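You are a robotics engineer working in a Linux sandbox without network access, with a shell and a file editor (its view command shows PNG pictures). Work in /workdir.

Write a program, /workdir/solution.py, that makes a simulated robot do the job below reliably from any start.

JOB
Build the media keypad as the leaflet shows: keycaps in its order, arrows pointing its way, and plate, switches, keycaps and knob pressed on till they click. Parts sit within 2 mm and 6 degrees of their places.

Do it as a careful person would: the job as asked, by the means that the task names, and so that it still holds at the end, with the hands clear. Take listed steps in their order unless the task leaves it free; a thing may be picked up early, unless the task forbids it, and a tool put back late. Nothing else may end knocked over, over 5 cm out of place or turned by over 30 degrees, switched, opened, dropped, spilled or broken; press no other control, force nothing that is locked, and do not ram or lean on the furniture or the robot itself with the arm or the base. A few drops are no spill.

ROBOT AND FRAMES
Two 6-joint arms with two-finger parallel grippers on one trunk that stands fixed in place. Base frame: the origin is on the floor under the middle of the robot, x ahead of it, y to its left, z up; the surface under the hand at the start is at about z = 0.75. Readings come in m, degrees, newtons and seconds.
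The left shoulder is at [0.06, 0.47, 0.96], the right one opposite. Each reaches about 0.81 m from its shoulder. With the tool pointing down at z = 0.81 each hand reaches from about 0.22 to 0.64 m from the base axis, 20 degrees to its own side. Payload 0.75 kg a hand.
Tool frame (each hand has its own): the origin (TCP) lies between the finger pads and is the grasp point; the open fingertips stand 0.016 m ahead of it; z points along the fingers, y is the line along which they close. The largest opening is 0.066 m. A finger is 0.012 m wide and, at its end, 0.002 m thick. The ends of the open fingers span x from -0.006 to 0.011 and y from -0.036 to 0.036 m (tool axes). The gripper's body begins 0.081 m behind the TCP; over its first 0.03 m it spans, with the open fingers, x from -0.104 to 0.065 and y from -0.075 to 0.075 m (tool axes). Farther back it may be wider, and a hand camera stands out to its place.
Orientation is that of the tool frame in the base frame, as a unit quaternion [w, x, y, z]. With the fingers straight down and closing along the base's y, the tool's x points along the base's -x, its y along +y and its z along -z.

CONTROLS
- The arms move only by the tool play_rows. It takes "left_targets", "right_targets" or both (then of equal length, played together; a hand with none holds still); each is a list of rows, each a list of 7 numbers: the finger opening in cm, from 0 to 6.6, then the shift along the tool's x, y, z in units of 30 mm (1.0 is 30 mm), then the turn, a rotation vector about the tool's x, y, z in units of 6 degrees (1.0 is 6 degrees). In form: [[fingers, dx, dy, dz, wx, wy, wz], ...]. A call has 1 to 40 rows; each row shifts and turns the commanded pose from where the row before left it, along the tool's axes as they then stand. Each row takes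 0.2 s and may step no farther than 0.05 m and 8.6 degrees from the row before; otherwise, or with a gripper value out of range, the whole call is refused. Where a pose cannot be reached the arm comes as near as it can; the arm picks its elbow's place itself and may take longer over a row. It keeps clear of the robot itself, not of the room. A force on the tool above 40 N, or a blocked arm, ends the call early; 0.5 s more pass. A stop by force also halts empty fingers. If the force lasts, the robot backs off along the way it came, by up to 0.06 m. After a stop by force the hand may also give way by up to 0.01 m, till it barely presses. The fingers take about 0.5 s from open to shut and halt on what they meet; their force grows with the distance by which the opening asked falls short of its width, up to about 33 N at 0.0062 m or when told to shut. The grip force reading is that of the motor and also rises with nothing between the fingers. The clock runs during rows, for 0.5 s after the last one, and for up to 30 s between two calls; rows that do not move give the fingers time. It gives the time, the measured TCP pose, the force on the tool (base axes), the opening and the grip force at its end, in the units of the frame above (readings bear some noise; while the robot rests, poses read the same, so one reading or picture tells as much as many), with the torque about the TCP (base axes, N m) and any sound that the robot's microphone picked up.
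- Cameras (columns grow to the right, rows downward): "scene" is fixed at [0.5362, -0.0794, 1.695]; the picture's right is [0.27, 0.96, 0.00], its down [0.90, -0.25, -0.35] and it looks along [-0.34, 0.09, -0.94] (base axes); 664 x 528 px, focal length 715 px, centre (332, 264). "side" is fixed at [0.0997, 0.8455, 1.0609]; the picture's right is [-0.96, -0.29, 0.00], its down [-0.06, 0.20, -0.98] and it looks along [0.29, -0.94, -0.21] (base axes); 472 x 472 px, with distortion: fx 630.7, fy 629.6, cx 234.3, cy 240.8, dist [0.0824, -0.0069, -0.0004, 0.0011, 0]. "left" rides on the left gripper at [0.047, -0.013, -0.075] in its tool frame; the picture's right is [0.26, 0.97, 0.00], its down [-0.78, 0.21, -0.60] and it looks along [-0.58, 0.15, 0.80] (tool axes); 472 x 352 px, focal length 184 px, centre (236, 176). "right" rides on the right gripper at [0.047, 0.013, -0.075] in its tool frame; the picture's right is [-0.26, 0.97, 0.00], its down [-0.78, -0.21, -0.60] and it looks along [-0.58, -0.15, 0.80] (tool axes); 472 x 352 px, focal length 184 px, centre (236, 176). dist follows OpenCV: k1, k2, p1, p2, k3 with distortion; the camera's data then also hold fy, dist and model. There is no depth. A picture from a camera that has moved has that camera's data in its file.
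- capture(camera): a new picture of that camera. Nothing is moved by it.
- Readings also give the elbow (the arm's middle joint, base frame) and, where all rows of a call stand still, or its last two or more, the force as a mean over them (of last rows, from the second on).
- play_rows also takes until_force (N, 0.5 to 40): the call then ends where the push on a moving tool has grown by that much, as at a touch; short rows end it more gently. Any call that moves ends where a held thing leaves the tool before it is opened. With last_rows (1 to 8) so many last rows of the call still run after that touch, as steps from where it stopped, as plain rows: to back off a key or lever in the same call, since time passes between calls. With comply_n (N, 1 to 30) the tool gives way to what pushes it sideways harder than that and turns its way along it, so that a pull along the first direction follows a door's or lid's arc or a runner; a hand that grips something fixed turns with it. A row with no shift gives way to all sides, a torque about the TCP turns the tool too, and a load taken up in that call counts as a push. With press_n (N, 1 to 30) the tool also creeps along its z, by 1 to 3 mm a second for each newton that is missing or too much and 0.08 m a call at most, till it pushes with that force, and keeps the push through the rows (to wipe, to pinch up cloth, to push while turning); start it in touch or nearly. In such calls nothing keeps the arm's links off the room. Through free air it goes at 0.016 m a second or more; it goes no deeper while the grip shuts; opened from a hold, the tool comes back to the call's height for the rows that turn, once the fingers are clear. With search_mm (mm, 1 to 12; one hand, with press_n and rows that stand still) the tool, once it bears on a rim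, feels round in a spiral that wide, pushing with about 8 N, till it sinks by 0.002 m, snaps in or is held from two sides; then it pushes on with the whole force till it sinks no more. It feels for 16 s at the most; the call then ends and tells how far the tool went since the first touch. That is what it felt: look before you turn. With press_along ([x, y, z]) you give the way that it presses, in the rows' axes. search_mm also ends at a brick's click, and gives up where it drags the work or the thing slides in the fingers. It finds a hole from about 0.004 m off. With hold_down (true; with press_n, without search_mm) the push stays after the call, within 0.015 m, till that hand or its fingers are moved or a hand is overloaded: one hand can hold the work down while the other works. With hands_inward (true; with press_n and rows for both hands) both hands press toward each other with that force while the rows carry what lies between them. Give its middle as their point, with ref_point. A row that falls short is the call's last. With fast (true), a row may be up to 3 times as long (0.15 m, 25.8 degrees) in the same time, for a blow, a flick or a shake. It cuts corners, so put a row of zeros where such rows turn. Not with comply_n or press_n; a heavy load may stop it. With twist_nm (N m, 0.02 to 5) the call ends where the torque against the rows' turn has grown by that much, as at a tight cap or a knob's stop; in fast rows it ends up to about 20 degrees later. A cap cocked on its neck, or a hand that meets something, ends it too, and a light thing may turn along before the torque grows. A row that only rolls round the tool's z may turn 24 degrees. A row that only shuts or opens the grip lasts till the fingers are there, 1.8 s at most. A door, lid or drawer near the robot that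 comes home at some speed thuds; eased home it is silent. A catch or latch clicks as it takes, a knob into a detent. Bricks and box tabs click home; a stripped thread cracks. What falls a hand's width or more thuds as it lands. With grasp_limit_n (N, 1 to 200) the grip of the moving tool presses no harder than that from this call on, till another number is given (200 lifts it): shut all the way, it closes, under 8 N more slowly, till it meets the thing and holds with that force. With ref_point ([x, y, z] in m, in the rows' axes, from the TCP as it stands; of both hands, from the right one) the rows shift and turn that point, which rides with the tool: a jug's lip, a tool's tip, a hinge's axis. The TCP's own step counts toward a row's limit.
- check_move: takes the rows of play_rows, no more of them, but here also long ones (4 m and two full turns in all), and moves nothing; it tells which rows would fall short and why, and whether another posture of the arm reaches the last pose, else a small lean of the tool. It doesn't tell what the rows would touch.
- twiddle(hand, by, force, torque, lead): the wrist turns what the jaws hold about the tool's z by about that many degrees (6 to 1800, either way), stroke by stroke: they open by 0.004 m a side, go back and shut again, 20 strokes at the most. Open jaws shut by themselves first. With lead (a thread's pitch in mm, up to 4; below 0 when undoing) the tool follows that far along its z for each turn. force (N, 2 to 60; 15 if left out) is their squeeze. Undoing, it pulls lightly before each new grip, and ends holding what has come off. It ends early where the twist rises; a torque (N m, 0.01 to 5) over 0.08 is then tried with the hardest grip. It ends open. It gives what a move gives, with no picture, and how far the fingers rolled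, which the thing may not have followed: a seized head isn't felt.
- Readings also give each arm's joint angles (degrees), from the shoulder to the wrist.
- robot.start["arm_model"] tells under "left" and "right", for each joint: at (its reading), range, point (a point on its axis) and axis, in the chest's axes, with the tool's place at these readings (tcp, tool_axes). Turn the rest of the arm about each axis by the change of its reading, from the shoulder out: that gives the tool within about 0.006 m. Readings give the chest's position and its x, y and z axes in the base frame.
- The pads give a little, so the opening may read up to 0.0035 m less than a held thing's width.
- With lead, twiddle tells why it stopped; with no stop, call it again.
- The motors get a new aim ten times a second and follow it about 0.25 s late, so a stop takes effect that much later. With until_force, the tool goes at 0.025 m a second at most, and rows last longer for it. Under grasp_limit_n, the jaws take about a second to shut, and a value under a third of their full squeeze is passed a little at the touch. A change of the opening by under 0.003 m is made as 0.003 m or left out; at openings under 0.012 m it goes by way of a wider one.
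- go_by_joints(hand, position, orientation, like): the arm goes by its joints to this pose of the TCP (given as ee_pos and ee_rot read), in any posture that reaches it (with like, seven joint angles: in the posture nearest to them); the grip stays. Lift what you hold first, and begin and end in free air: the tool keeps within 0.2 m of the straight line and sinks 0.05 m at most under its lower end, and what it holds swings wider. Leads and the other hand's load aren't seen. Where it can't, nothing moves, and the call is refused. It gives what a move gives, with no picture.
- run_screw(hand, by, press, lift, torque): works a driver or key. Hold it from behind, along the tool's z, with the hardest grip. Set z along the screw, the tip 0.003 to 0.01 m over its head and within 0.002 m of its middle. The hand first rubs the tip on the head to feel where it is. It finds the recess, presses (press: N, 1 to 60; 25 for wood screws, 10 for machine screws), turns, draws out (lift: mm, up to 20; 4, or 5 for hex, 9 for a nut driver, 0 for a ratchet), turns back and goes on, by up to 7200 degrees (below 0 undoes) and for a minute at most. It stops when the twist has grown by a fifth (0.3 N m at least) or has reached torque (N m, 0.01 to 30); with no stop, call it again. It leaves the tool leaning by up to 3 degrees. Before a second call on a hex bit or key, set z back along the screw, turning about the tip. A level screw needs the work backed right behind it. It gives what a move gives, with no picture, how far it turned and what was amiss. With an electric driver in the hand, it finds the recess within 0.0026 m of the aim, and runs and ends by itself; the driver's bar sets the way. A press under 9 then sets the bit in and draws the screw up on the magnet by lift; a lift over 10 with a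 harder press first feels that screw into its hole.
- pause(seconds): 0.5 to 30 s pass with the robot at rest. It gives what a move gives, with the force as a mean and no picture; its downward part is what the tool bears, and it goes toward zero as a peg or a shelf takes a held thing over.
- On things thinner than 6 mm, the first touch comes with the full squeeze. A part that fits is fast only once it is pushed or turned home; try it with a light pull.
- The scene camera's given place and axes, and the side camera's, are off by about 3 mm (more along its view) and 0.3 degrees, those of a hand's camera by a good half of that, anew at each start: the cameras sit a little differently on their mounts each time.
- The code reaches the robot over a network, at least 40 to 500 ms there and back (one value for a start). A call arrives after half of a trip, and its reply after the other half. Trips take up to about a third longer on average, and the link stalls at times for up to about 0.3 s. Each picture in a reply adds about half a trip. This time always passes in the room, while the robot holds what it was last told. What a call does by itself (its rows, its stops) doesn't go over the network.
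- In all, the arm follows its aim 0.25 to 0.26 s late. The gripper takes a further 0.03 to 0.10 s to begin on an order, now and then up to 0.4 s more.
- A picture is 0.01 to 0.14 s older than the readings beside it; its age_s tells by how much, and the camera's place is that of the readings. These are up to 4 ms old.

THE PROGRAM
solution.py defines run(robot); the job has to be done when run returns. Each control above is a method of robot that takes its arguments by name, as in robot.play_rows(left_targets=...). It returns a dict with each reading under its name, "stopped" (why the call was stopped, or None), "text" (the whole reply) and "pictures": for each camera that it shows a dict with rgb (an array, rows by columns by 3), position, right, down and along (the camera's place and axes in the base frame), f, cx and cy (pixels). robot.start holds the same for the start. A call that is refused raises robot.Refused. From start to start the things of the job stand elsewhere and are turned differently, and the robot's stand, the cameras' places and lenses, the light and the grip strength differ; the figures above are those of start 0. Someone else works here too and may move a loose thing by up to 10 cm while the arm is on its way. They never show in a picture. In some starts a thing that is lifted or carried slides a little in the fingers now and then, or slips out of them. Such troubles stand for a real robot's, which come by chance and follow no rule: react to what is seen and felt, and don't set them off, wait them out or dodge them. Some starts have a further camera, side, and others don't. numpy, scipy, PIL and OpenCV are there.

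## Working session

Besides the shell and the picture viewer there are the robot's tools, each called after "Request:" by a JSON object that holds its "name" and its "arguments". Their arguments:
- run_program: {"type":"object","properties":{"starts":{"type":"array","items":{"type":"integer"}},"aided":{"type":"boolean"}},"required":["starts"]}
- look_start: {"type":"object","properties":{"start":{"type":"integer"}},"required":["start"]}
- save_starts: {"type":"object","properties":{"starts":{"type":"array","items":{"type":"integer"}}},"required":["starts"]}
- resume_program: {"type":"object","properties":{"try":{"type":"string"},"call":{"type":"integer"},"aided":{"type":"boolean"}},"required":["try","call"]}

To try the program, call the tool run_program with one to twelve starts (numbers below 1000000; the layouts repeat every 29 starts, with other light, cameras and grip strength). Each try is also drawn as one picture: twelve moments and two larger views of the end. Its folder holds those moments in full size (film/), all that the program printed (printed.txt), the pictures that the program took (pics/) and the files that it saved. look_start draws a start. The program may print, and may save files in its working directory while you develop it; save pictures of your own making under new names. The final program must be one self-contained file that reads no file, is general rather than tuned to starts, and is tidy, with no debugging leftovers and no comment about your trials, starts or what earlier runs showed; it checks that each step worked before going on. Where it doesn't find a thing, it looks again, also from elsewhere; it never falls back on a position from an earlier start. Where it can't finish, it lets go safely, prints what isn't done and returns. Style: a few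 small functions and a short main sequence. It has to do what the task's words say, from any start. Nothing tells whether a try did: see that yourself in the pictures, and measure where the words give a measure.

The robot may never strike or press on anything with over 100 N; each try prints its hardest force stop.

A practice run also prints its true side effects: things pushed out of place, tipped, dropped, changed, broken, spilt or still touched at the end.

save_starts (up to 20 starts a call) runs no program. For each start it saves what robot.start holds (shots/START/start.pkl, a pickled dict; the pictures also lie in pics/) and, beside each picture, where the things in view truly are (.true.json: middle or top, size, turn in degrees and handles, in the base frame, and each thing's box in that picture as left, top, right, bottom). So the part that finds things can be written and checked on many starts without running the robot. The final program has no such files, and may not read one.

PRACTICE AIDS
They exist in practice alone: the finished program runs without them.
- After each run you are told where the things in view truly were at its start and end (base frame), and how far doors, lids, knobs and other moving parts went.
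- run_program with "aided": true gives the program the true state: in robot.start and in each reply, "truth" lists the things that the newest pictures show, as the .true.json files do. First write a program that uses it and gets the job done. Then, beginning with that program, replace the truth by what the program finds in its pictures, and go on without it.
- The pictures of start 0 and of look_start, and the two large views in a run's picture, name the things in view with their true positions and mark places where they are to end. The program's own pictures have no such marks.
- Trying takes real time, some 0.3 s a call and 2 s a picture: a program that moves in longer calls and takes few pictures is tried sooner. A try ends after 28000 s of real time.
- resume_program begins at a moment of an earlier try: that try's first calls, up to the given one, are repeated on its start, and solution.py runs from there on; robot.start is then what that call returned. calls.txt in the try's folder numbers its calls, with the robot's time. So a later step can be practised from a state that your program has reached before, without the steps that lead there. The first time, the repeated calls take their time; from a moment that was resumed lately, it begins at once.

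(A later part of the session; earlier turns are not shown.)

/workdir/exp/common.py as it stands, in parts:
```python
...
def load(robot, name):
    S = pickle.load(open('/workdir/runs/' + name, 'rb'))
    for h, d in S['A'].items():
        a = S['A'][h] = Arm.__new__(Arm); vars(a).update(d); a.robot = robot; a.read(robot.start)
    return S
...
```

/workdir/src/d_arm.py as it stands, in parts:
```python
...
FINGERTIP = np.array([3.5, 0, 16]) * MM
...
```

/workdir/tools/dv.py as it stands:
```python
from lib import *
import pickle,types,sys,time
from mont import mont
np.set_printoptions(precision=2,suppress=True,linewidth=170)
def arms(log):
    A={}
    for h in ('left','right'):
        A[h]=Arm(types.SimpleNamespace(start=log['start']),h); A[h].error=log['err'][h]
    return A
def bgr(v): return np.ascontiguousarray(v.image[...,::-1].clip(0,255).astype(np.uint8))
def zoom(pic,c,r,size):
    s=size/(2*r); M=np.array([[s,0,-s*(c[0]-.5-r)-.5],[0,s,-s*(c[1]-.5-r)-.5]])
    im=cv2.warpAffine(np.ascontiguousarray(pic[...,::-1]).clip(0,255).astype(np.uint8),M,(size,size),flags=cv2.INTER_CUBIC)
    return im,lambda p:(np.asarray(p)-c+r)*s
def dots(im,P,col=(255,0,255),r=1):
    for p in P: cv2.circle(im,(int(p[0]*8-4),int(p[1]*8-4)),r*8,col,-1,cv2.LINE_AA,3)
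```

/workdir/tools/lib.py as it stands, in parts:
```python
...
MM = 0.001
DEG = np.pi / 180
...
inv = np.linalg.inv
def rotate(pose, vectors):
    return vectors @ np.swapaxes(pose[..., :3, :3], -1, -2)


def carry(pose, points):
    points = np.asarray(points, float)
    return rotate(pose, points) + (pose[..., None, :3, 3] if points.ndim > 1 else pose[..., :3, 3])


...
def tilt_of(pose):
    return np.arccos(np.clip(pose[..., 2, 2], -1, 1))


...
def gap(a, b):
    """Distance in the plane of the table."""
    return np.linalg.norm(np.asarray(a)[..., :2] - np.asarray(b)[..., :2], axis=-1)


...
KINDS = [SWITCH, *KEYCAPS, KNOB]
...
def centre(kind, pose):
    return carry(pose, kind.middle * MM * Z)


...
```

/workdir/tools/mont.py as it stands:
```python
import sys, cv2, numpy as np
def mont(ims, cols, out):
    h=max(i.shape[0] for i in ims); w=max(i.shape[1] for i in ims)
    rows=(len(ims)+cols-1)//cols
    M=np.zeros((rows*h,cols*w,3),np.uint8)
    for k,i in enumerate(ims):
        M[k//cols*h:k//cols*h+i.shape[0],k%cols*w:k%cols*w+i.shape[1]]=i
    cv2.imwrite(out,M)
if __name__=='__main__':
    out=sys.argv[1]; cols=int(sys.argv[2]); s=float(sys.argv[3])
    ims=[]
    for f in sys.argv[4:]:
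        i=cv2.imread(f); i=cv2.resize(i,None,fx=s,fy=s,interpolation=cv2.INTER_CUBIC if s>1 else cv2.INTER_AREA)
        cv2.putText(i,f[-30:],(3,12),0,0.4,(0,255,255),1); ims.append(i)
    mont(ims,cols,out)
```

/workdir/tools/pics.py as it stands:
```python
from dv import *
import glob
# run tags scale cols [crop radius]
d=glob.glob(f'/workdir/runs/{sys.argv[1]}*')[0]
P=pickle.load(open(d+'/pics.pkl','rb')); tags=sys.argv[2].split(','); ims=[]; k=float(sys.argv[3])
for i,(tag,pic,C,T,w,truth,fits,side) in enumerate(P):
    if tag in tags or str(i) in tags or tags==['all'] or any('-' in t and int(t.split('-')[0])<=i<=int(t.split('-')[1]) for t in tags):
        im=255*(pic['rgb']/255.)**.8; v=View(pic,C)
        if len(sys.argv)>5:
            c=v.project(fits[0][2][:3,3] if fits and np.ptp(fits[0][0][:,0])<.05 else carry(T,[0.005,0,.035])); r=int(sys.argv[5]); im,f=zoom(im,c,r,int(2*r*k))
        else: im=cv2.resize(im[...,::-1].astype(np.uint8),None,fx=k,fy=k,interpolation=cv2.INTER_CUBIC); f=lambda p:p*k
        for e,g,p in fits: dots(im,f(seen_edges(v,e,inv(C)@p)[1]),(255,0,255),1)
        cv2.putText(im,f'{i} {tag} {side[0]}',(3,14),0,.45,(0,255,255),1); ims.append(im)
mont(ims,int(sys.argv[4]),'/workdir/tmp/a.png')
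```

Request:
{"name": "run_program", "arguments": {"starts": [16,19,21,4,7,1], "aided": true}}

```text
start 16: the program ran to its end; ended at 973 s after 686 calls; force stops 0; side effects: none; picture: runs/031_start16/film.png
truly, at the start (base frame, m): keypad case middle [0.276, 0.177, 0.774], turned -105.0 degrees; keypad circuit board middle [0.385, 0.355, 0.779], turned -90.0 degrees; switch plate middle [0.295, 0.355, 0.771], turned -90.0 degrees; key switch middle [0.246, 0.062, 0.768], turned 28.0 degrees; key switch middle [0.36, 0.104, 0.768], turned -97.0 degrees; key switch middle [0.318, -0.109, 0.768], turned 114.0 degrees; key switch middle [0.347, -0.005, 0.768], turned -83.0 degrees; key switch middle [0.24, 0.016, 0.768], turned -35.0 degrees; keycap middle [0.334, -0.057, 0.765], turned -163.0 degrees; keycap middle [0.238, -0.036, 0.765], turned 19.0 degrees; keycap middle [0.403, -0.145, 0.754], turned 180.0 degrees; keycap middle [0.428, 0.079, 0.765], turned -66.0 degrees; keycap middle [0.381, -0.033, 0.765], turned 63.0 degrees; knurled knob middle [0.244, -0.119, 0.769], turned -175.0 degrees; project board middle [0.34, 0.16, 0.759], turned -90.0 degrees; leaflet middle [0.561, 0.167, 0.883], turned -91.0 degrees
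truly, at the end (base frame, m): keypad case middle [0.273, 0.179, 0.774], turned -104.0 degrees; keypad circuit board middle [0.272, 0.18, 0.79], turned -104.0 degrees; switch plate middle [0.273, 0.179, 0.784], turned -104.0 degrees; key switch middle [0.272, 0.176, 0.789], turned -103.0 degrees; key switch middle [0.285, 0.232, 0.789], turned -103.0 degrees; key switch middle [0.267, 0.158, 0.789], turned -14.0 degrees; key switch middle [0.281, 0.213, 0.789], turned 166.0 degrees; key switch middle [0.276, 0.195, 0.789], turned 166.0 degrees; keycap middle [0.285, 0.232, 0.797], turned -105.0 degrees; keycap middle [0.281, 0.213, 0.797], turned -103.0 degrees; keycap middle [0.276, 0.195, 0.797], turned -104.0 degrees; keycap middle [0.272, 0.176, 0.797], turned 166.0 degrees; keycap middle [0.267, 0.158, 0.797], turned -13.0 degrees; knurled knob middle [0.26, 0.129, 0.796], turned 65.0 degrees; steel parts dish middle [0.373, 0.549, 0.771], turned -4.0 degrees; ruler middle [0.241, 0.645, 0.751], turned -91.0 degrees
#371 the switch would not go in

start 19: the program ran to its end; ended at 987 s after 658 calls; force stops 0; side effects: kp plate is still touched; kp switch1 is still touched; picture: runs/031_start19/film.png
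truly, at the start (base frame, m): keypad case middle [0.444, 0.155, 0.774], turned -90.0 degrees; keypad circuit board middle [0.435, 0.35, 0.779], turned -90.0 degrees; switch plate middle [0.345, 0.351, 0.771], turned -90.0 degrees; key switch middle [0.441, 0.046, 0.768], turned -146.0 degrees; key switch middle [0.458, -0.102, 0.768], turned -37.0 degrees; key switch middle [0.341, -0.191, 0.757], turned -1.0 degrees; key switch middle [0.302, 0.024, 0.768], turned 73.0 degrees; key switch middle [0.332, -0.081, 0.77], turned -90.0 degrees; keycap middle [0.396, 0.043, 0.765], turned 129.0 degrees; keycap middle [0.404, -0.033, 0.765], turned 132.0 degrees; keycap middle [0.396, 0.086, 0.765], turned 37.0 degrees; keycap middle [0.355, 0.126, 0.765], turned -95.0 degrees; keycap middle [0.297, -0.09, 0.765], turned -30.0 degrees; knurled knob middle [0.385, -0.131, 0.769], turned 67.0 degrees; project board middle [0.389, 0.155, 0.759], turned -90.0 degrees; leaflet middle [0.618, 0.16, 0.883], turned -90.0 degrees
truly, at the end (base frame, m): keypad case middle [0.443, 0.156, 0.774], turned -91.0 degrees; keypad circuit board middle [0.443, 0.156, 0.79], turned 89.0 degrees; switch plate middle [0.443, 0.156, 0.784], turned 89.0 degrees; key switch middle [0.442, 0.102, 0.789], turned 178.0 degrees; key switch middle [0.441, 0.158, 0.794], turned 86.0 degrees; key switch middle [0.442, 0.14, 0.789], turned 88.0 degrees; key switch middle [0.442, 0.121, 0.789], turned -2.0 degrees; key switch middle [0.333, -0.081, 0.77], turned -90.0 degrees; keycap middle [0.397, 0.043, 0.765], turned 129.0 degrees; keycap middle [0.404, -0.033, 0.765], turned 132.0 degrees; keycap middle [0.396, 0.086, 0.765], turned 37.0 degrees; keycap middle [0.355, 0.125, 0.765], turned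 -95.0 degrees; keycap middle [0.298, -0.09, 0.765], turned -30.0 degrees; knurled knob middle [0.385, -0.131, 0.769], turned 67.0 degrees; project board middle [0.389, 0.155, 0.759], turned -90.0 degrees; leaflet middle [0.618, 0.16, 0.883], turned -90.0 degrees
#241 the switch would not go in
#329 the switch is not in the left hand as it should be
#467 the switch is not in the left hand as it should be
#487 the switch is not in the left hand as it should be
#505 the switch is not in the left hand as it should be
#658 the switch would not go in
GAVE UP the switch would not go in

start 21: the program ran to its end; ended at 1370 s after 843 calls; force stops 0; side effects: none; picture: runs/031_start21/film.png
truly, at the start (base frame, m): keypad case middle [0.39, 0.032, 0.774], turned 139.0 degrees; keypad circuit board middle [0.484, 0.207, 0.779], turned -90.0 degrees; switch plate middle [0.394, 0.207, 0.771], turned -90.0 degrees; key switch middle [0.522, -0.212, 0.768], turned -40.0 degrees; key switch middle [0.454, -0.085, 0.768], turned -66.0 degrees; key switch middle [0.346, -0.069, 0.768], turned -150.0 degrees; key switch middle [0.406, -0.147, 0.768], turned 176.0 degrees; key switch middle [0.359, -0.192, 0.768], turned -112.0 degrees; keycap middle [0.538, -0.269, 0.765], turned -36.0 degrees; keycap middle [0.488, -0.195, 0.765], turned -5.0 degrees; keycap middle [0.452, -0.275, 0.765], turned -75.0 degrees; keycap middle [0.404, -0.278, 0.765], turned 106.0 degrees; keycap middle [0.532, -0.17, 0.765], turned -12.0 degrees; knurled knob middle [0.425, -0.209, 0.769], turned -148.0 degrees; project board middle [0.439, 0.012, 0.759], turned -90.0 degrees; leaflet middle [0.668, 0.01, 0.883], turned -90.0 degrees
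truly, at the end (base frame, m): keypad case middle [0.412, 0.061, 0.774], turned 28.0 degrees; keypad circuit board middle [0.411, 0.061, 0.79], turned 28.0 degrees; switch plate middle [0.412, 0.061, 0.784], turned 28.0 degrees; key switch middle [0.398, 0.054, 0.789], turned -152.0 degrees; key switch middle [0.364, 0.036, 0.789], turned -152.0 degrees; key switch middle [0.431, 0.072, 0.789], turned -62.0 degrees; key switch middle [0.414, 0.063, 0.789], turned 118.0 degrees; key switch middle [0.381, 0.045, 0.789], turned -61.0 degrees; keycap middle [0.364, 0.036, 0.797], turned 27.0 degrees; keycap middle [0.381, 0.045, 0.797], turned 28.0 degrees; keycap middle [0.398, 0.054, 0.797], turned 27.0 degrees; keycap middle [0.414, 0.063, 0.797], turned -63.0 degrees; keycap middle [0.431, 0.072, 0.797], turned -152.0 degrees; knurled knob middle [0.457, 0.086, 0.796], turned 50.0 degrees; ruler middle [0.348, 0.492, 0.751], turned -88.0 degrees; power resistor middle [0.429, 0.586, 0.758], turned -86.0 degrees
#683 the white keycap is not in the left hand as it should be

start 4: the program ran to its end; ended at 98 s after 83 calls; force stops 0; side effects: none; picture: runs/031_start4/film.png
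truly, at the start (base frame, m): keypad case middle [0.408, 0.062, 0.774], turned 32.0 degrees; keypad circuit board middle [0.425, 0.269, 0.779], turned -88.0 degrees; switch plate middle [0.335, 0.265, 0.771], turned -88.0 degrees; key switch middle [0.289, -0.067, 0.768], turned 174.0 degrees; key switch middle [0.312, -0.191, 0.768], turned 168.0 degrees; key switch middle [0.481, -0.1, 0.768], turned 12.0 degrees; key switch middle [0.49, -0.211, 0.768], turned -9.0 degrees; key switch middle [0.498, -0.144, 0.768], turned -90.0 degrees; keycap middle [0.435, -0.038, 0.765], turned 72.0 degrees; keycap middle [0.376, -0.053, 0.765], turned -61.0 degrees; keycap middle [0.417, -0.102, 0.765], turned 46.0 degrees; keycap middle [0.443, -0.247, 0.754], turned 8.0 degrees; keycap middle [0.492, -0.061, 0.765], turned 30.0 degrees; knurled knob middle [0.37, -0.243, 0.76], turned 1.0 degrees; project board middle [0.387, 0.072, 0.759], turned -88.0 degrees; leaflet middle [0.618, 0.06, 0.883], turned -90.0 degrees
truly, at the end (base frame, m): keypad case middle [0.408, 0.062, 0.774], turned 32.0 degrees; keypad circuit board middle [0.408, 0.063, 0.79], turned -148.0 degrees; switch plate middle [0.408, 0.062, 0.785], turned -149.0 degrees; key switch middle [0.289, -0.067, 0.768], turned 174.0 degrees; key switch middle [0.312, -0.191, 0.768], turned 168.0 degrees; key switch middle [0.481, -0.1, 0.768], turned 12.0 degrees; key switch middle [0.49, -0.211, 0.768], turned -9.0 degrees; key switch middle [0.498, -0.144, 0.768], turned -90.0 degrees; keycap middle [0.435, -0.038, 0.765], turned 72.0 degrees; keycap middle [0.376, -0.053, 0.765], turned -61.0 degrees; keycap middle [0.417, -0.102, 0.765], turned 46.0 degrees; keycap middle [0.443, -0.247, 0.754],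 turned 8.0 degrees; keycap middle [0.492, -0.061, 0.765], turned 30.0 degrees; knurled knob middle [0.37, -0.243, 0.76], turned 1.0 degrees; ruler middle [0.311, 0.572, 0.751], turned -93.0 degrees; steel parts dish middle [0.43, 0.46, 0.771], turned 0.0 degrees
#78 the plate is not in the left hand as it should be
#83 the circuit board is not to be seen
GAVE UP the circuit board is not to be seen

start 7: the program ran to its end; ended at 3724 s after 2279 calls; force stops 1, the hardest at 40 N; side effects: none; picture: runs/031_start7/film.png
truly, at the start (base frame, m): keypad case middle [0.435, 0.08, 0.774], turned 15.0 degrees; keypad circuit board middle [0.485, 0.255, 0.779], turned -90.0 degrees; switch plate middle [0.395, 0.255, 0.771], turned -90.0 degrees; key switch middle [0.483, 0.008, 0.768], turned 9.0 degrees; key switch middle [0.429, -0.207, 0.768], turned 143.0 degrees; key switch middle [0.476, -0.167, 0.768], turned 74.0 degrees; key switch middle [0.511, -0.041, 0.768], turned 164.0 degrees; key switch middle [0.42, -0.014, 0.768], turned 117.0 degrees; keycap middle [0.56, -0.099, 0.754], turned 0.0 degrees; keycap middle [0.46, -0.103, 0.765], turned -54.0 degrees; keycap middle [0.532, 0.009, 0.765], turned 21.0 degrees; keycap middle [0.497, -0.265, 0.754], turned -58.0 degrees; keycap middle [0.343, -0.085, 0.765], turned 69.0 degrees; knurled knob middle [0.385, -0.221, 0.769], turned 117.0 degrees; project board middle [0.44, 0.06, 0.759], turned -90.0 degrees; precision screwdriver middle [0.673, -0.222, 0.756], turned -6.0 degrees
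truly, at the end (base frame, m): keypad case middle [0.434, 0.083, 0.774], turned 14.0 degrees; keypad circuit board middle [0.434, 0.083, 0.79], turned 14.0 degrees; switch plate middle [0.434, 0.083, 0.784], turned 14.0 degrees; key switch middle [0.437, 0.083, 0.789], turned 13.0 degrees; key switch middle [0.455, 0.088, 0.789], turned 14.0 degrees; key switch middle [0.418, 0.079, 0.789], turned -77.0 degrees; key switch middle [0.4, 0.074, 0.789], turned 104.0 degrees; key switch middle [0.381, 0.07, 0.789], turned -166.0 degrees; keycap middle [0.381, 0.07, 0.797], turned 13.0 degrees; keycap middle [0.4, 0.074, 0.797], turned 14.0 degrees; keycap middle [0.418, 0.079, 0.797], turned 13.0 degrees; keycap middle [0.366, 0.152, 0.77], turned -150.0 degrees; keycap middle [0.344, -0.087, 0.765], turned 69.0 degrees; knurled knob middle [0.386, -0.223, 0.769], turned 117.0 degrees; project board middle [0.441, 0.058, 0.759], turned -90.0 degrees; leaflet middle [0.668, 0.06, 0.883], turned -90.0 degrees
#73 the left hand was stopped on its way: stopped in row 4 (left hand): the held thing left the tool; the commanded pose is now the measured one
#281 the switch would not go in
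#436 the switch would not go in
#617 the switch would not go in
#874 the switch would not go in
#1061 the switch would not go in
#1205 the switch would not go in
#1291 the switch is not in the left hand as it should be
#1479 the switch would not go in
#1764 the white keycap is not in the left hand as it should be
#1941 the white keycap would not come upright
#2112 the white keycap would not come upright
#2279 the white keycap is not in the left hand as it should be
GAVE UP the white keycap is not in the left hand as it should be

start 1: the program ran to its end; ended at 3660 s after 2647 calls; force stops 0; side effects: none; picture: runs/031_start1/film.png
truly, at the start (base frame, m): keypad case middle [0.3, 0.072, 0.774], turned -148.0 degrees; keypad circuit board middle [0.386, 0.24, 0.779], turned -89.0 degrees; switch plate middle [0.296, 0.238, 0.771], turned -89.0 degrees; key switch middle [0.407, 0.004, 0.768], turned 7.0 degrees; key switch middle [0.221, -0.102, 0.757], turned -63.0 degrees; key switch middle [0.213, -0.15, 0.757], turned 74.0 degrees; key switch middle [0.338, -0.176, 0.768], turned -44.0 degrees; key switch middle [0.219, -0.195, 0.757], turned 7.0 degrees; keycap middle [0.372, -0.232, 0.765], turned -52.0 degrees; keycap middle [0.28, -0.238, 0.765], turned 123.0 degrees; keycap middle [0.363, -0.08, 0.765], turned 19.0 degrees; keycap middle [0.386, -0.176, 0.765], turned 87.0 degrees; keycap middle [0.43, -0.065, 0.765], turned -160.0 degrees; knurled knob middle [0.36, -0.023, 0.769], turned 42.0 degrees; project board middle [0.345, 0.044, 0.759], turned -89.0 degrees; leaflet middle [0.568, 0.06, 0.883], turned -90.0 degrees
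truly, at the end (base frame, m): keypad case middle [0.297, 0.075, 0.774], turned -146.0 degrees; keypad circuit board middle [0.297, 0.075, 0.79], turned 33.0 degrees; switch plate middle [0.297, 0.075, 0.784], turned 34.0 degrees; key switch middle [0.3, 0.077, 0.789], turned -55.0 degrees; key switch middle [0.268, 0.056, 0.789], turned 124.0 degrees; key switch middle [0.316, 0.087, 0.789], turned 124.0 degrees; key switch middle [0.284, 0.066, 0.789], turned -56.0 degrees; key switch middle [0.252, 0.045, 0.789], turned 34.0 degrees; keycap middle [0.252, 0.045, 0.797], turned 32.0 degrees; keycap middle [0.268, 0.056, 0.797], turned 34.0 degrees; keycap middle [0.284, 0.066, 0.797], turned 33.0 degrees; keycap middle [0.3, 0.077, 0.797], turned -59.0 degrees; keycap middle [0.316, 0.087, 0.797], turned -146.0 degrees; knurled knob middle [0.402, 0.164, 0.771], turned -131.0 degrees; project board middle [0.344, 0.044, 0.759], turned -89.0 degrees; leaflet middle [0.568, 0.06, 0.883], turned -90.0 degrees
#292 no hand can get at the switch
#1025 the blue keycap would not go in
#1948 the white keycap is not in the left hand as it should be
#2248 the knob is not in the left hand as it should be
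#2457 the knob would not go in
#2638 the knob would not go in
#2647 no hand can get at the knob
GAVE UP no hand can get at the knob
```

```bash
cd /workdir; cat > tools/ins.py <<'E'
import sys,re,glob
for run in sys.argv[1:]:
  for d in sorted(glob.glob(f'/workdir/runs/{run}*')):
    print(d); cur=None
    for l in open(d+'/out.txt'):
        l=l.strip()
        if l.startswith('> insert') or l.startswith('> move_big'):
            if cur: print(cur)
            cur=l[9:45].ljust(38)
        elif cur and l.startswith('insert pic') and ' p' not in cur[38:]: cur+=' '+l.split()[1]
        elif cur and l.startswith('< lower'): cur+=' %.1f'%float(l.split()[2])
        elif cur and 'snap' in l: cur+='!'
        elif cur and l.startswith('push') and not l.startswith('push 0'): cur+='+'
        elif 'TROUBLE' in l and cur: cur+=' T'
    print(cur)
E
python3 tools/ins.py 031
```

```text
/workdir/runs/031_start1
g #44 t46  circuit board case 5.800    0.2
g #66 t75  plate circuit board 3.500   0.5++!+
#166 t202  switch -54.100              pic20 1.3!+
#242 t311  switch -35.050              pic33 1.6!+ T
#407 t531  switch -16.000              pic64 1.5!+
#554 t778  switch 3.050                pic120 4.6 0.9+!+
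#842 t1230  switch 22.100              pic231! 0.8
#942 t1357  blue keycap -54.100        pic248 6.4 5.9 5.1 5.6 4.7 4.2 3.5 3.3 4.3 2.1++++ 3.7 T
#1053 t1465  blue keycap -54.100       pic263 1.0+++!+
#1109 t1542  green keycap -35.050      pic272 0.5+++!+
#1169 t1624  yellow keycap -16.000     pic283 2.0++!+ T
#1972 t2866  white keycap 3.050        pic626 2.1++++ 1.3++++ 1.0++++ -0.6++++ 0.3++++ -1.0+++!+
#2095 t3019  red keycap 22.100         pic640 0.9++!+
#2128 t3054  knob 52                   pic645 9.4++++ 1.0++++ 6.3++++ 7.1++++ -0.5++++ 6.6++++ 5.7++++ 6.9++++ 6.7++++ T
#2306 t3272  knob 52                   pic667 9.4++++ 8.5++++ 7.6++++ 7.1++++ 7.2++++ 7.3++++ 7.0++++ 6.0++++ 6.0++++ 5.9++++ 6.6++++ T
#2490 t3486  knob 52                   pic684 9.7++++ 6.1++++ 0.7++++ 0.0++++ 0.7++++ 0.8++++ 1.3++++ -1.5++++ 2.6++++ 0.1++++ 5.3++++ T T
/workdir/runs/031_start16
g #44 t54  circuit board case 5.800    -0.6
g #63 t79  plate circuit board 3.500   0.6+++!+
#109 t140  switch -54.100              pic12 0.4!+
#138 t179  switch -35.050              pic17 -0.1!+
#173 t238  switch -16.000              pic23 0.2!+
#203 t277  switch 3.050                pic28 0.2!+
#258 t364  switch 22.100               pic38 3.9 1.2++++ 5.0 1.6++++ 1.8++++ 2.1++++ 3.6 2.9++++ 3.9 5.6 4.1 T
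#408 t551  switch 22.100               pic59 0.4+!+
#464 t639  blue keycap -54.100         pic68 0.1+!+
#490 t677  green keycap -35.050        pic73 0.5+++!+
#544 t764  yellow keycap -16.000       pic82 -0.8+!+
#567 t794  white keycap 3.050          pic85 -0.6+!+
#622 t877  red keycap 22.100           pic94 -0.5++!+
#672 t954  knob 52                     pic103 -1.7+!+
/workdir/runs/031_start19
g #44 t60  circuit board case 5.800    5.6 5.1 -0.8
g #79 t113  plate circuit board 3.50   -0.2++!+
#130 t190  switch -54.100              pic14 1.3++++ 5.7 2.4++++ 1.1++++ 4.6 1.0++++ 4.7 3.6 5.5 4.7 2.7++++ T
#278 t386  switch -54.100              pic35 0.3!+ T
#362 t530  switch -35.050              pic53 0.4!+
#415 t623  switch -16.000              pic62 0.7!+ T T T
#542 t844  switch 3.050                pic86 3.7 2.5++++ 2.4++++ 3.0++++ 3.4++++ 3.4++++ 4.0 4.0 4.3 5.0 5.5 T
/workdir/runs/031_start21
g #44 t60  case                        0.3
g #64 t88  circuit board case 5.800    0.5
g #81 t121  plate circuit board 3.50   -0.1++!+
#160 t254  switch -54.100              pic18 1.6+!+
#214 t345  switch -35.050              pic29 4.4 2.7!+
#292 t468  switch -16.000              pic48 4.9 5.9 6.3 6.4 6.5! 1.0
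#396 t621  switch 3.050                pic66 1.0!+
#451 t715  switch 22.100               pic76 0.2!+
#504 t808  blue keycap -54.100         pic85 1.0++!+
#562 t908  green keycap -35.050        pic94 -0.7+++!+
#620 t1005  yellow keycap -16.000      pic103 1.1++++ 0.6+++!+ T
#703 t1141  white keycap 3.050         pic112 -0.4+!+
#758 t1230  red keycap 22.100          pic121 -0.7++!+
#811 t1325  knob 52                    pic130 -0.3++++ -1.2+++!+
/workdir/runs/031_start4
g #44 t48  circuit board case 5.800    -0.5
g #65 t74  plate circuit board 3.500   T T
/workdir/runs/031_start7
g #44 t65  circuit board case 5.800    1.4
g #63 t108  plate circuit board 3.50   T
g #78 t136  plate circuit board 3.50   0.7+++!+
#165 t296  switch -54.100              pic18 0.6++++ 1.2++++ 1.3++++ 0.7++++ 1.5++++ 6.1 1.7++++ 5.2 5.9 5.6 5.0 T
#346 t578  switch -54.100              pic43 3.0++++ 3.9 4.8 5.9 3.8 6.6 4.6 5.9 4.6 4.7 4.0 T
#502 t817  switch -54.100              pic72 1.9++++ 2.8++++ 2.9++++ 3.1++++ 2.7++++ 2.6++++ 2.7++++ 5.0 5.0 5.8 4.7 T
#657 t1050  switch -54.100             pic93 0.8!+
#728 t1172  switch -35.050             pic110 0.7!+
#783 t1270  switch -16.000             pic119 3.5++++ 3.8 4.3 6.2 4.2 6.9 4.4 5.4 4.3 6.6 4.2 T
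#915 t1469  switch -16.000             pic140 1.1!+
#946 t1516  switch 3.050               pic147 0.7++++ 5.5 2.7++++ 5.8 5.4 2.7++++ 5.4 2.4++++ 5.0 5.9 5.5 T
#1099 t1740  switch 3.050              pic168 1.5++++ 3.0++++ 7.5 3.8 2.4++++ 5.9 2.4++++ 5.9 3.0++++ 6.8 3.0++++ T
#1249 t1968  switch 3.050              pic189 4.6 3.6 2.5!+ T
#1352 t2136  switch 22.100             pic209 1.4++++ 2.1++++ 5.3 3.8 6.9 3.4++++ 3.1++++ 3.0++++ 5.9 2.4++++ 2.9++++ T
#1522 t2384  switch 22.100             pic230 -1.3!+
#1606 t2530  blue keycap -54.100       pic243 -0.1+!+
#1665 t2630  green keycap -35.050      pic252 -0.3+++!+
#1721 t2721  yellow keycap -16.000     pic261 -0.2++!+ T T T T
```

```bash
cd /workdir/tools && python3 pics.py 031_start7 16-23,41-44,70-73,91-94 2.6 5 50; sed -n '/> pick_up #15/,/#200/p' ../runs/031_start7/out.txt | head -64
```

```text
  > pick_up #153 t280  left Thing(switch [366. 155. 768.] T0)
   pick_up pic16 q0.52 [-0.1 1.9 0.0 0.0 0.0 -0.0]
   settle 1 [-0.3 0.1 -0.3 -0.1 -0.0 -0.2]
   slide [-0.4 -0.9 -0.3 0.3 -0.2 0.1] F [ 1.5 -1.7  3.9]
   settle 2 [-0.8 0.0 -0.0 0.1 -0.3 0.1]
   width 0.0144
   measure_held pic17 q0.46 [0.1 0.3 -0.1 1.3 -0.1 -0.1]
  > insert #165 t296  switch -54.100
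   measure_held pic18 q0.56 [0.1 -1.0 0.9 -2.0 0.3 0.1]
   insert pic18 q0.64 [0.7 -2.1 -0.2 0.2 0.3 0.0]
   > lower #168 t304 left 5
    settle 2 [0.1 0.2 -0.4 0.1 0.1 -0.0]
    slide [-0.4 -0.7 0.9 0.0 -0.1 -0.1] F [ 1.4 -3.1  3.4]
    slide [0.3 -0.1 -1.6 0.1 0.1 -0.1] F [-11.1  14.9   5.2]
   < lower 0.587
   push 14 [0.0 -0.0 0.3 -0.0 0.1 0.2] F [ 4.1 -7.2  9.8]
   push 20 [-0.1 -0.1 0.3 -0.0 0.1 0.2] F [-2.9  2.2 11.8]
   push 26 [-0.1 -0.4 0.5 -0.0 0.2 0.3] F [ 5.5 -6.  19.7]
   push 32 [-0.2 -0.4 0.5 0.1 0.4 0.3] F [-1.8  0.6 22.8]
   push 0 [-0.6 -0.5 -0.2 -0.0 0.1 0.2] F [-2.5  3.6 -3.8]
   measure_held pic19 q0.60 [0.0 -0.2 0.1 -1.4 -0.1 0.5]
   insert pic19 q0.61 [-0.0 0.1 -0.6 0.3 -0.1 0.0]
   > lower #179 t319 left 5
    settle 1 [0.2 0.2 -0.3 0.1 0.3 0.2]
    slide [-0.1 -0.7 1.0 0.3 0.1 0.2] F [ 0.  -1.2  3.5]
    slide [0.0 -0.0 -2.2 0.2 0.2 0.2] F [ 0.4 -1.4  8.3]
   < lower 1.192
   push 14 [0.0 -0.0 0.0 -0.0 0.2 0.1] F [ 4.8 -8.   8. ]
   push 20 [-0.1 -0.4 0.1 0.1 0.2 0.2] F [ 1.  -3.  14.6]
   push 26 [-0.1 -0.4 0.2 0.1 0.4 0.3] F [-3.2  2.6 18.2]
   push 32 [-0.1 -0.2 0.3 0.2 0.5 0.5] F [ 4.6 -8.3 26.5]
   push 0 [-0.3 -0.5 -0.6 0.2 0.4 0.3] F [-5.   5.2 -3.4]
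   measure_held pic20 q0.56 [-0.0 0.1 -0.1 -0.1 -0.0 0.2]
   insert pic20 q0.61 [-0.0 0.1 -0.2 0.2 0.2 -0.1]
   > lower #189 t333 left 5
    settle 5 [-0.1 -0.4 -3.3 -0.1 -0.0 -0.1]
    slide [0.6 -0.7 -0.5 0.0 0.2 0.0] F [-6.5  8.5  4.2]
    slide [0.3 -0.0 -2.3 0.4 0.0 0.0] F [-11.   14.7   6. ]
   < lower 1.281
   push 14 [0.0 -0.0 0.2 -0.0 0.1 0.1] F [ 5.4 -6.9  9.5]
   push 20 [-0.1 -0.0 0.2 0.1 0.4 0.3] F [-4.3  3.5 13. ]
   push 26 [-0.2 -0.1 0.3 0.1 0.5 0.4] F [-4.4  4.9 19.4]
   push 32 [-0.2 0.0 0.5 0.1 0.7 0.6] F [ 2.2 -5.2 26. ]
   push 0 [-0.2 -0.5 -0.1 0.2 0.4 0.3] F [ 0.3 -0.8 -3.4]
   measure_held pic21 q0.56 [-0.0 0.1 -0.1 0.2 0.1 -0.1]
   insert pic21 q0.62 [-0.1 -0.1 0.4 0.1 0.1 -0.1]
   > lower #203 t352 left 5
    settle 1 [-0.2 0.3 -0.7 0.0 0.1 0.2]
    slide [-0.4 -0.8 0.8 0.2 0.0 0.0] F [-0.2  0.   3.2]
    slide [-0.6 -0.2 -1.6 0.2 -0.1 0.0] F [-12.7  13.9   7.2]
   < lower 0.673
   push 14 [0.0 -0.0 0.2 -0.0 0.2 0.2] F [ 4.7 -7.1 10.8]
   push 20 [-0.1 -0.0 0.2 -0.0 0.2 0.2] F [-5.1  4.5 15. ]
   push 26 [-0.1 0.1 0.3 0.1 0.4 0.3] F [-0.1 -1.2 21.2]
   push 32 [-0.2 0.1 0.5 0.2 0.6 0.6] F [-1.1 -0.6 25.1]
   push 0 [-0.4 -0.3 -0.1 0.2 0.4 0.2] F [-2.5  4.5 -2.4]
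   measure_held pic22 q0.57 [-0.1 -0.0 0.0 -0.1 0.2 0.2]
   insert pic22 q0.61 [0.2 0.7 -0.8 0.3 -0.2 0.1]
   > lower #213 t366 left 5
    settle 2 [0.3 0.0 0.0 0.3 0.1 -0.1]
    slide [0.8 -0.1 -0.5 0.2 0.1 -0.1] F [ 0.  -1.2  3.8]
    slide [0.6 0.0 -2.5 0.0 0.0 -0.2] F [-0.5  2.6  7.6]
   < lower 1.481
   push 14 [0.1 0.1 0.1 -0.0 0.1 -0.0] F [ 2.9 -3.5 10.5]
```

View /workdir/tmp/a.png

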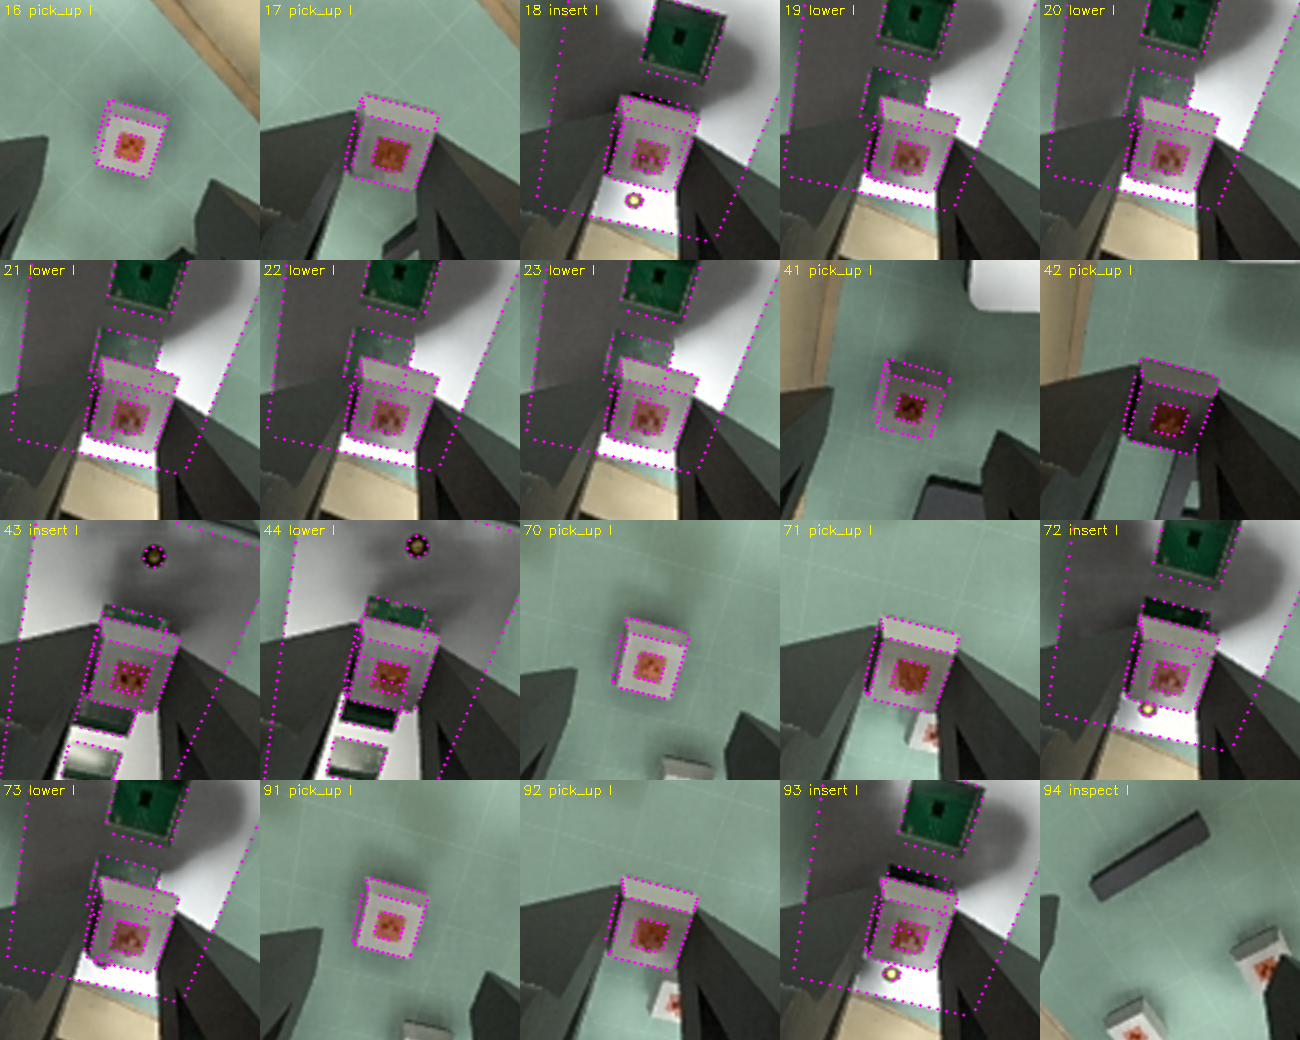

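```bash
cd /workdir/tools && cat > t_held.py <<'E'
from dv import *
import glob
for run in sys.argv[1:]:
  for d in sorted(glob.glob(f'/workdir/runs/{run}*')):
    print(d); P=pickle.load(open(d+'/pics.pkl','rb'))
    for i,(tag,pic,C,T,w,truth,fits,side) in enumerate(P):
        if tag=='insert' and len(fits)==2 and truth:
            kind=next(k for k in KINDS if k.edges.shape==fits[0][0].shape and np.allclose(k.edges,fits[0][0]))
            p,pl=fits[0][2],fits[1][2]; c=centre(kind,p)
            tp=[t for t in truth if t['name']=='switch plate']; ts=[t for t in truth if t['size'][0]<.05 and t['name'].split()[-1]==kind.name.split()[-1]]
            if not tp or not ts: continue
            t=min(ts,key=lambda t:np.linalg.norm(t['centre']-c)); off=tp[0]['centre']-carry(pl,[0,0,.0025])
            e=rotate(inv(T),t['centre']-off-c)/MM
            pk=next((P[j] for j in range(i-1,0,-1) if P[j][0]=='pick_up' and P[j][4]>.027),None); tk=min([t for t in pk[5] if t['size'][0]<.05],key=lambda t:gap(t['centre'],pk[6][0][2][:3,3]))
            print(i,kind.name[:6],'tilt true',t['tilt'],'est %.1f'%(tilt_of(p)/DEG),'true-est(tool)',e.round(1),'tip in part',(carry(inv(p),carry(T,FINGERTIP))/MM).round(1),'w %.1f'%(w/MM),'plate off',(off/MM).round(1))
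E
python3 t_held.py 031_start7 031_start19 031_start16 031_start21 031_start1/; python3 - <<'E'
import pickle
P=pickle.load(open('/workdir/runs/031_start7/pics.pkl','rb'))
print([t for t in P[18][5] if 'switch' in t['name']][:2])
E
```

```text
/workdir/runs/031_start7
18 switch tilt true 2 est 2.1 true-est(tool) [ 0.  -0.5 -0.2] tip in part [-0.2  1.7  6.5] w 14.4 plate off [-3.9 -3.6 -0.7]
43 switch tilt true 3 est 1.5 true-est(tool) [-0.3  0.9  0. ] tip in part [-0.2  0.4  4.3] w 14.4 plate off [-3.7 -3.8 -0.8]
72 switch tilt true 1 est 1.1 true-est(tool) [ 0.  -0.   0.3] tip in part [-1.2 -0.   4.8] w 14.4 plate off [-4.  -3.4 -0.8]
93 switch tilt true 0 est 1.5 true-est(tool) [-0.5 -0.   0.3] tip in part [-0.  -0.1  7.1] w 14.4 plate off [-3.2 -3.3 -0.4]
110 switch tilt true 1 est 1.5 true-est(tool) [-0.8 -0.6 -0.4] tip in part [0.2 0.  7.1] w 14.4 plate off [-3.3 -4.2 -0.3]
119 switch tilt true 2 est 0.6 true-est(tool) [ 0.5 -0.1 -1. ] tip in part [-0.2 -0.9  4.3] w 14.4 plate off [-3.5 -3.6 -0.9]
140 switch tilt true 2 est 0.9 true-est(tool) [ 0.2  0.1 -1.1] tip in part [-0.   0.1  7.2] w 14.4 plate off [-3.3 -3.9 -0.5]
147 switch tilt true 2 est 2.6 true-est(tool) [-0.2  0.3 -1.1] tip in part [-0.1  1.2  6.2] w 14.4 plate off [-3.5 -4.2 -1.1]
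168 switch tilt true 2 est 0.7 true-est(tool) [-0.2 -0.3 -0.9] tip in part [1.  0.1 5.8] w 14.4 plate off [-3.4 -4.7 -0.4]
189 switch tilt true 1 est 1.3 true-est(tool) [ 0.1  0.  -1. ] tip in part [-0.1 -0.3  9.8] w 13.7 plate off [-3.  -4.3 -0.7]
209 switch tilt true 2 est 1.6 true-est(tool) [-1.1  0.3 -0.6] tip in part [ 1.  -0.3  5.8] w 14.4 plate off [-3.4 -4.4 -0.5]
230 switch tilt true 2 est 2.1 true-est(tool) [ 0.5  0.7 -1.4] tip in part [ 0.8 -0.   8.2] w 14.4 plate off [-4.6 -3.4 -2.3]
243 blue k tilt true 3 est 1.1 true-est(tool) [ 1.1 -0.9 -0.9] tip in part [0.6 0.5 2.1] w 17.0 plate off [-3.7 -4.2 -1.1]
252 green  tilt true 2 est 0.2 true-est(tool) [ 0.8  0.1 -1.1] tip in part [1.9 0.2 2.4] w 17.0 plate off [-3.7 -3.9 -1.1]
261 yellow tilt true 2 est 0.5 true-est(tool) [ 0.3 -0.5 -0.8] tip in part [1.1 0.1 3.4] w 17.0 plate off [-3.6 -3.8 -0.7]
/workdir/runs/031_start19
14 switch tilt true 3 est 1.6 true-est(tool) [-0.4  0.3 -0. ] tip in part [ 0.  -0.2  4.5] w 14.4 plate off [-1.8 -1.1 -0.7]
35 switch tilt true 0 est 0.7 true-est(tool) [-0.6 -0.9 -1.7] tip in part [-0.   0.5  7.5] w 14.1 plate off [-2.1 -1.1 -0.9]
53 switch tilt true 1 est 1.5 true-est(tool) [ 0.2 -0.2 -1.9] tip in part [-0.1  0.4  7.7] w 14.1 plate off [-1.9 -0.9 -0.8]
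62 switch tilt true 1 est 2.3 true-est(tool) [-0.6 -0.5 -1.3] tip in part [0.1 0.1 9.1] w 13.1 plate off [-1.9 -0.9 -1. ]
86 switch tilt true 3 est 0.9 true-est(tool) [-0.1 -0.7 -0.1] tip in part [-0.  -0.6  4.4] w 14.4 plate off [-1.4 -0.9 -0.6]
/workdir/runs/031_start16
12 switch tilt true 2 est 0.6 true-est(tool) [-0.3  0.5 -0.5] tip in part [0.1 1.1 6.2] w 14.4 plate off [-9.8 -4.7 -0.7]
17 switch tilt true 1 est 0.8 true-est(tool) [ 0.  -0.2 -1.1] tip in part [ 0.2 -0.2  5.5] w 14.4 plate off [-10.   -4.4  -0.9]
23 switch tilt true 1 est 2.1 true-est(tool) [-0.4  0.9 -1.1] tip in part [-0.2  0.2  7.9] w 13.4 plate off [-10.4  -4.2  -1.2]
28 switch tilt true 2 est 0.4 true-est(tool) [-0.1 -0.6 -1.1] tip in part [-0.  -0.   6.2] w 14.4 plate off [-10.8  -4.3  -1.3]
38 switch tilt true 2 est 3.3 true-est(tool) [ 0.2  0.  -0.4] tip in part [-0.3 -0.8  5.3] w 14.4 plate off [-10.5  -4.5  -1.1]
59 switch tilt true 2 est 1.8 true-est(tool) [-0.  -0.2 -1.4] tip in part [-0.3 -1.2  6.5] w 14.4 plate off [-9.9 -4.7 -0.9]
68 blue k tilt true 2 est 0.2 true-est(tool) [ 0.6  0.3 -0.4] tip in part [ 0.7 -0.2  1.1] w 17.0 plate off [-10.   -4.3  -0.7]
73 green  tilt true 0 est 2.2 true-est(tool) [ 0.5  0.3 -2.3] tip in part [-0.4 -0.3  3.6] w 17.0 plate off [-9.6 -3.6 -1.4]
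82 yellow tilt true 2 est 0.4 true-est(tool) [ 0.8 -0.6 -2.3] tip in part [ 0.2 -0.3  2.1] w 17.0 plate off [-9.9 -4.7 -0.9]
85 white  tilt true 2 est 0.6 true-est(tool) [ 0.1 -0.1 -1.7] tip in part [-0.3 -0.3  2.7] w 17.0 plate off [-9.7 -5.2 -1. ]
94 red ke tilt true 3 est 0.3 true-est(tool) [-0.1 -0.2 -2.2] tip in part [-0.3  0.2  5.1] w 17.0 plate off [-10.   -4.7  -1. ]
103 knob tilt true 1 est 0.6 true-est(tool) [-0.   0.2 -2.5] tip in part [ 0.4 -1.7  8.7] w 20.3 plate off [-9.9 -5.4 -1.4]
/workdir/runs/031_start21
18 switch tilt true 1 est 0.8 true-est(tool) [-0.7  0.4 -0.7] tip in part [ 0.1 -0.1  6.7] w 14.1 plate off [ 3.2  1.1 -1. ]
29 switch tilt true 1 est 1.3 true-est(tool) [-0.  -0.2 -1.3] tip in part [0.  0.1 7.2] w 13.7 plate off [ 3.5  1.4 -1.1]
48 switch tilt true 0 est 2.3 true-est(tool) [-0.9 -0.5 -0.4] tip in part [-0.   1.5  5.8] w 14.4 plate off [ 3.5  1.3 -0.6]
66 switch tilt true 1 est 1.7 true-est(tool) [ 0.  -0.1 -1.1] tip in part [0.3 0.2 7.7] w 14.1 plate off [ 3.5  1.5 -0.5]
76 switch tilt true 3 est 1.1 true-est(tool) [-0.7 -0.2 -0.3] tip in part [0.1 0.  7.5] w 13.3 plate off [ 2.6  2.3 -2.3]
85 blue k tilt true 2 est 0.6 true-est(tool) [-0.2 -0.3 -1.3] tip in part [-0.3  0.3  4. ] w 17.0 plate off [ 2.9  1.6 -1. ]
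94 green  tilt true 2 est 1.3 true-est(tool) [ 0.4  0.5 -1.9] tip in part [0.9 0.2 2.5] w 17.0 plate off [ 3.4  2.1 -1.5]
103 yellow tilt true 3 est 0.6 true-est(tool) [ 0.7  0.6 -1.2] tip in part [-1.2  0.1  2.7] w 17.0 plate off [ 2.9  2.  -1.9]
112 white  tilt true 2 est 1.2 true-est(tool) [ 0.8 -0.9 -2.1] tip in part [-0.4  0.3  3.9] w 17.0 plate off [ 3.7  1.5 -1.1]
121 red ke tilt true 3 est 0.7 true-est(tool) [ 0.1 -0.1 -2.2] tip in part [1.8 0.4 4.1] w 17.0 plate off [ 2.5  1.2 -1.5]
130 knob tilt true 1 est 0.8 true-est(tool) [-0.5 -0.8 -0.4] tip in part [ 0.5 -1.   5.9] w 20.4 plate off [ 2.8  1.5 -1. ]
/workdir/runs/031_start1/calls.txt
[{'name': 'switch plate', 'centre': [0.435, 0.08, 0.784], 'size': [0.16, 0.046, 0.005], 'yaw': 15.0, 'tilt': 0, 'foot_top_z': [0.782, 0.787]}, {'name': 'key switch', 'centre': [0.483, 0.008, 0.768], 'size': [0.016, 0.016, 0.015], 'yaw': 9.0, 'tilt': 0, 'foot_top_z': [0.761, 0.776]}]Traceback (most recent call last):
  File "/workdir/tools/t_held.py", line 5, in <module>
    print(d); P=pickle.load(open(d+'/pics.pkl','rb'))
                            ~~~~^^^^^^^^^^^^^^^^^^^^
NotADirectoryError: [Errno 20] Not a directory: '/workdir/runs/031_start1/calls.txt/pics.pkl'
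```

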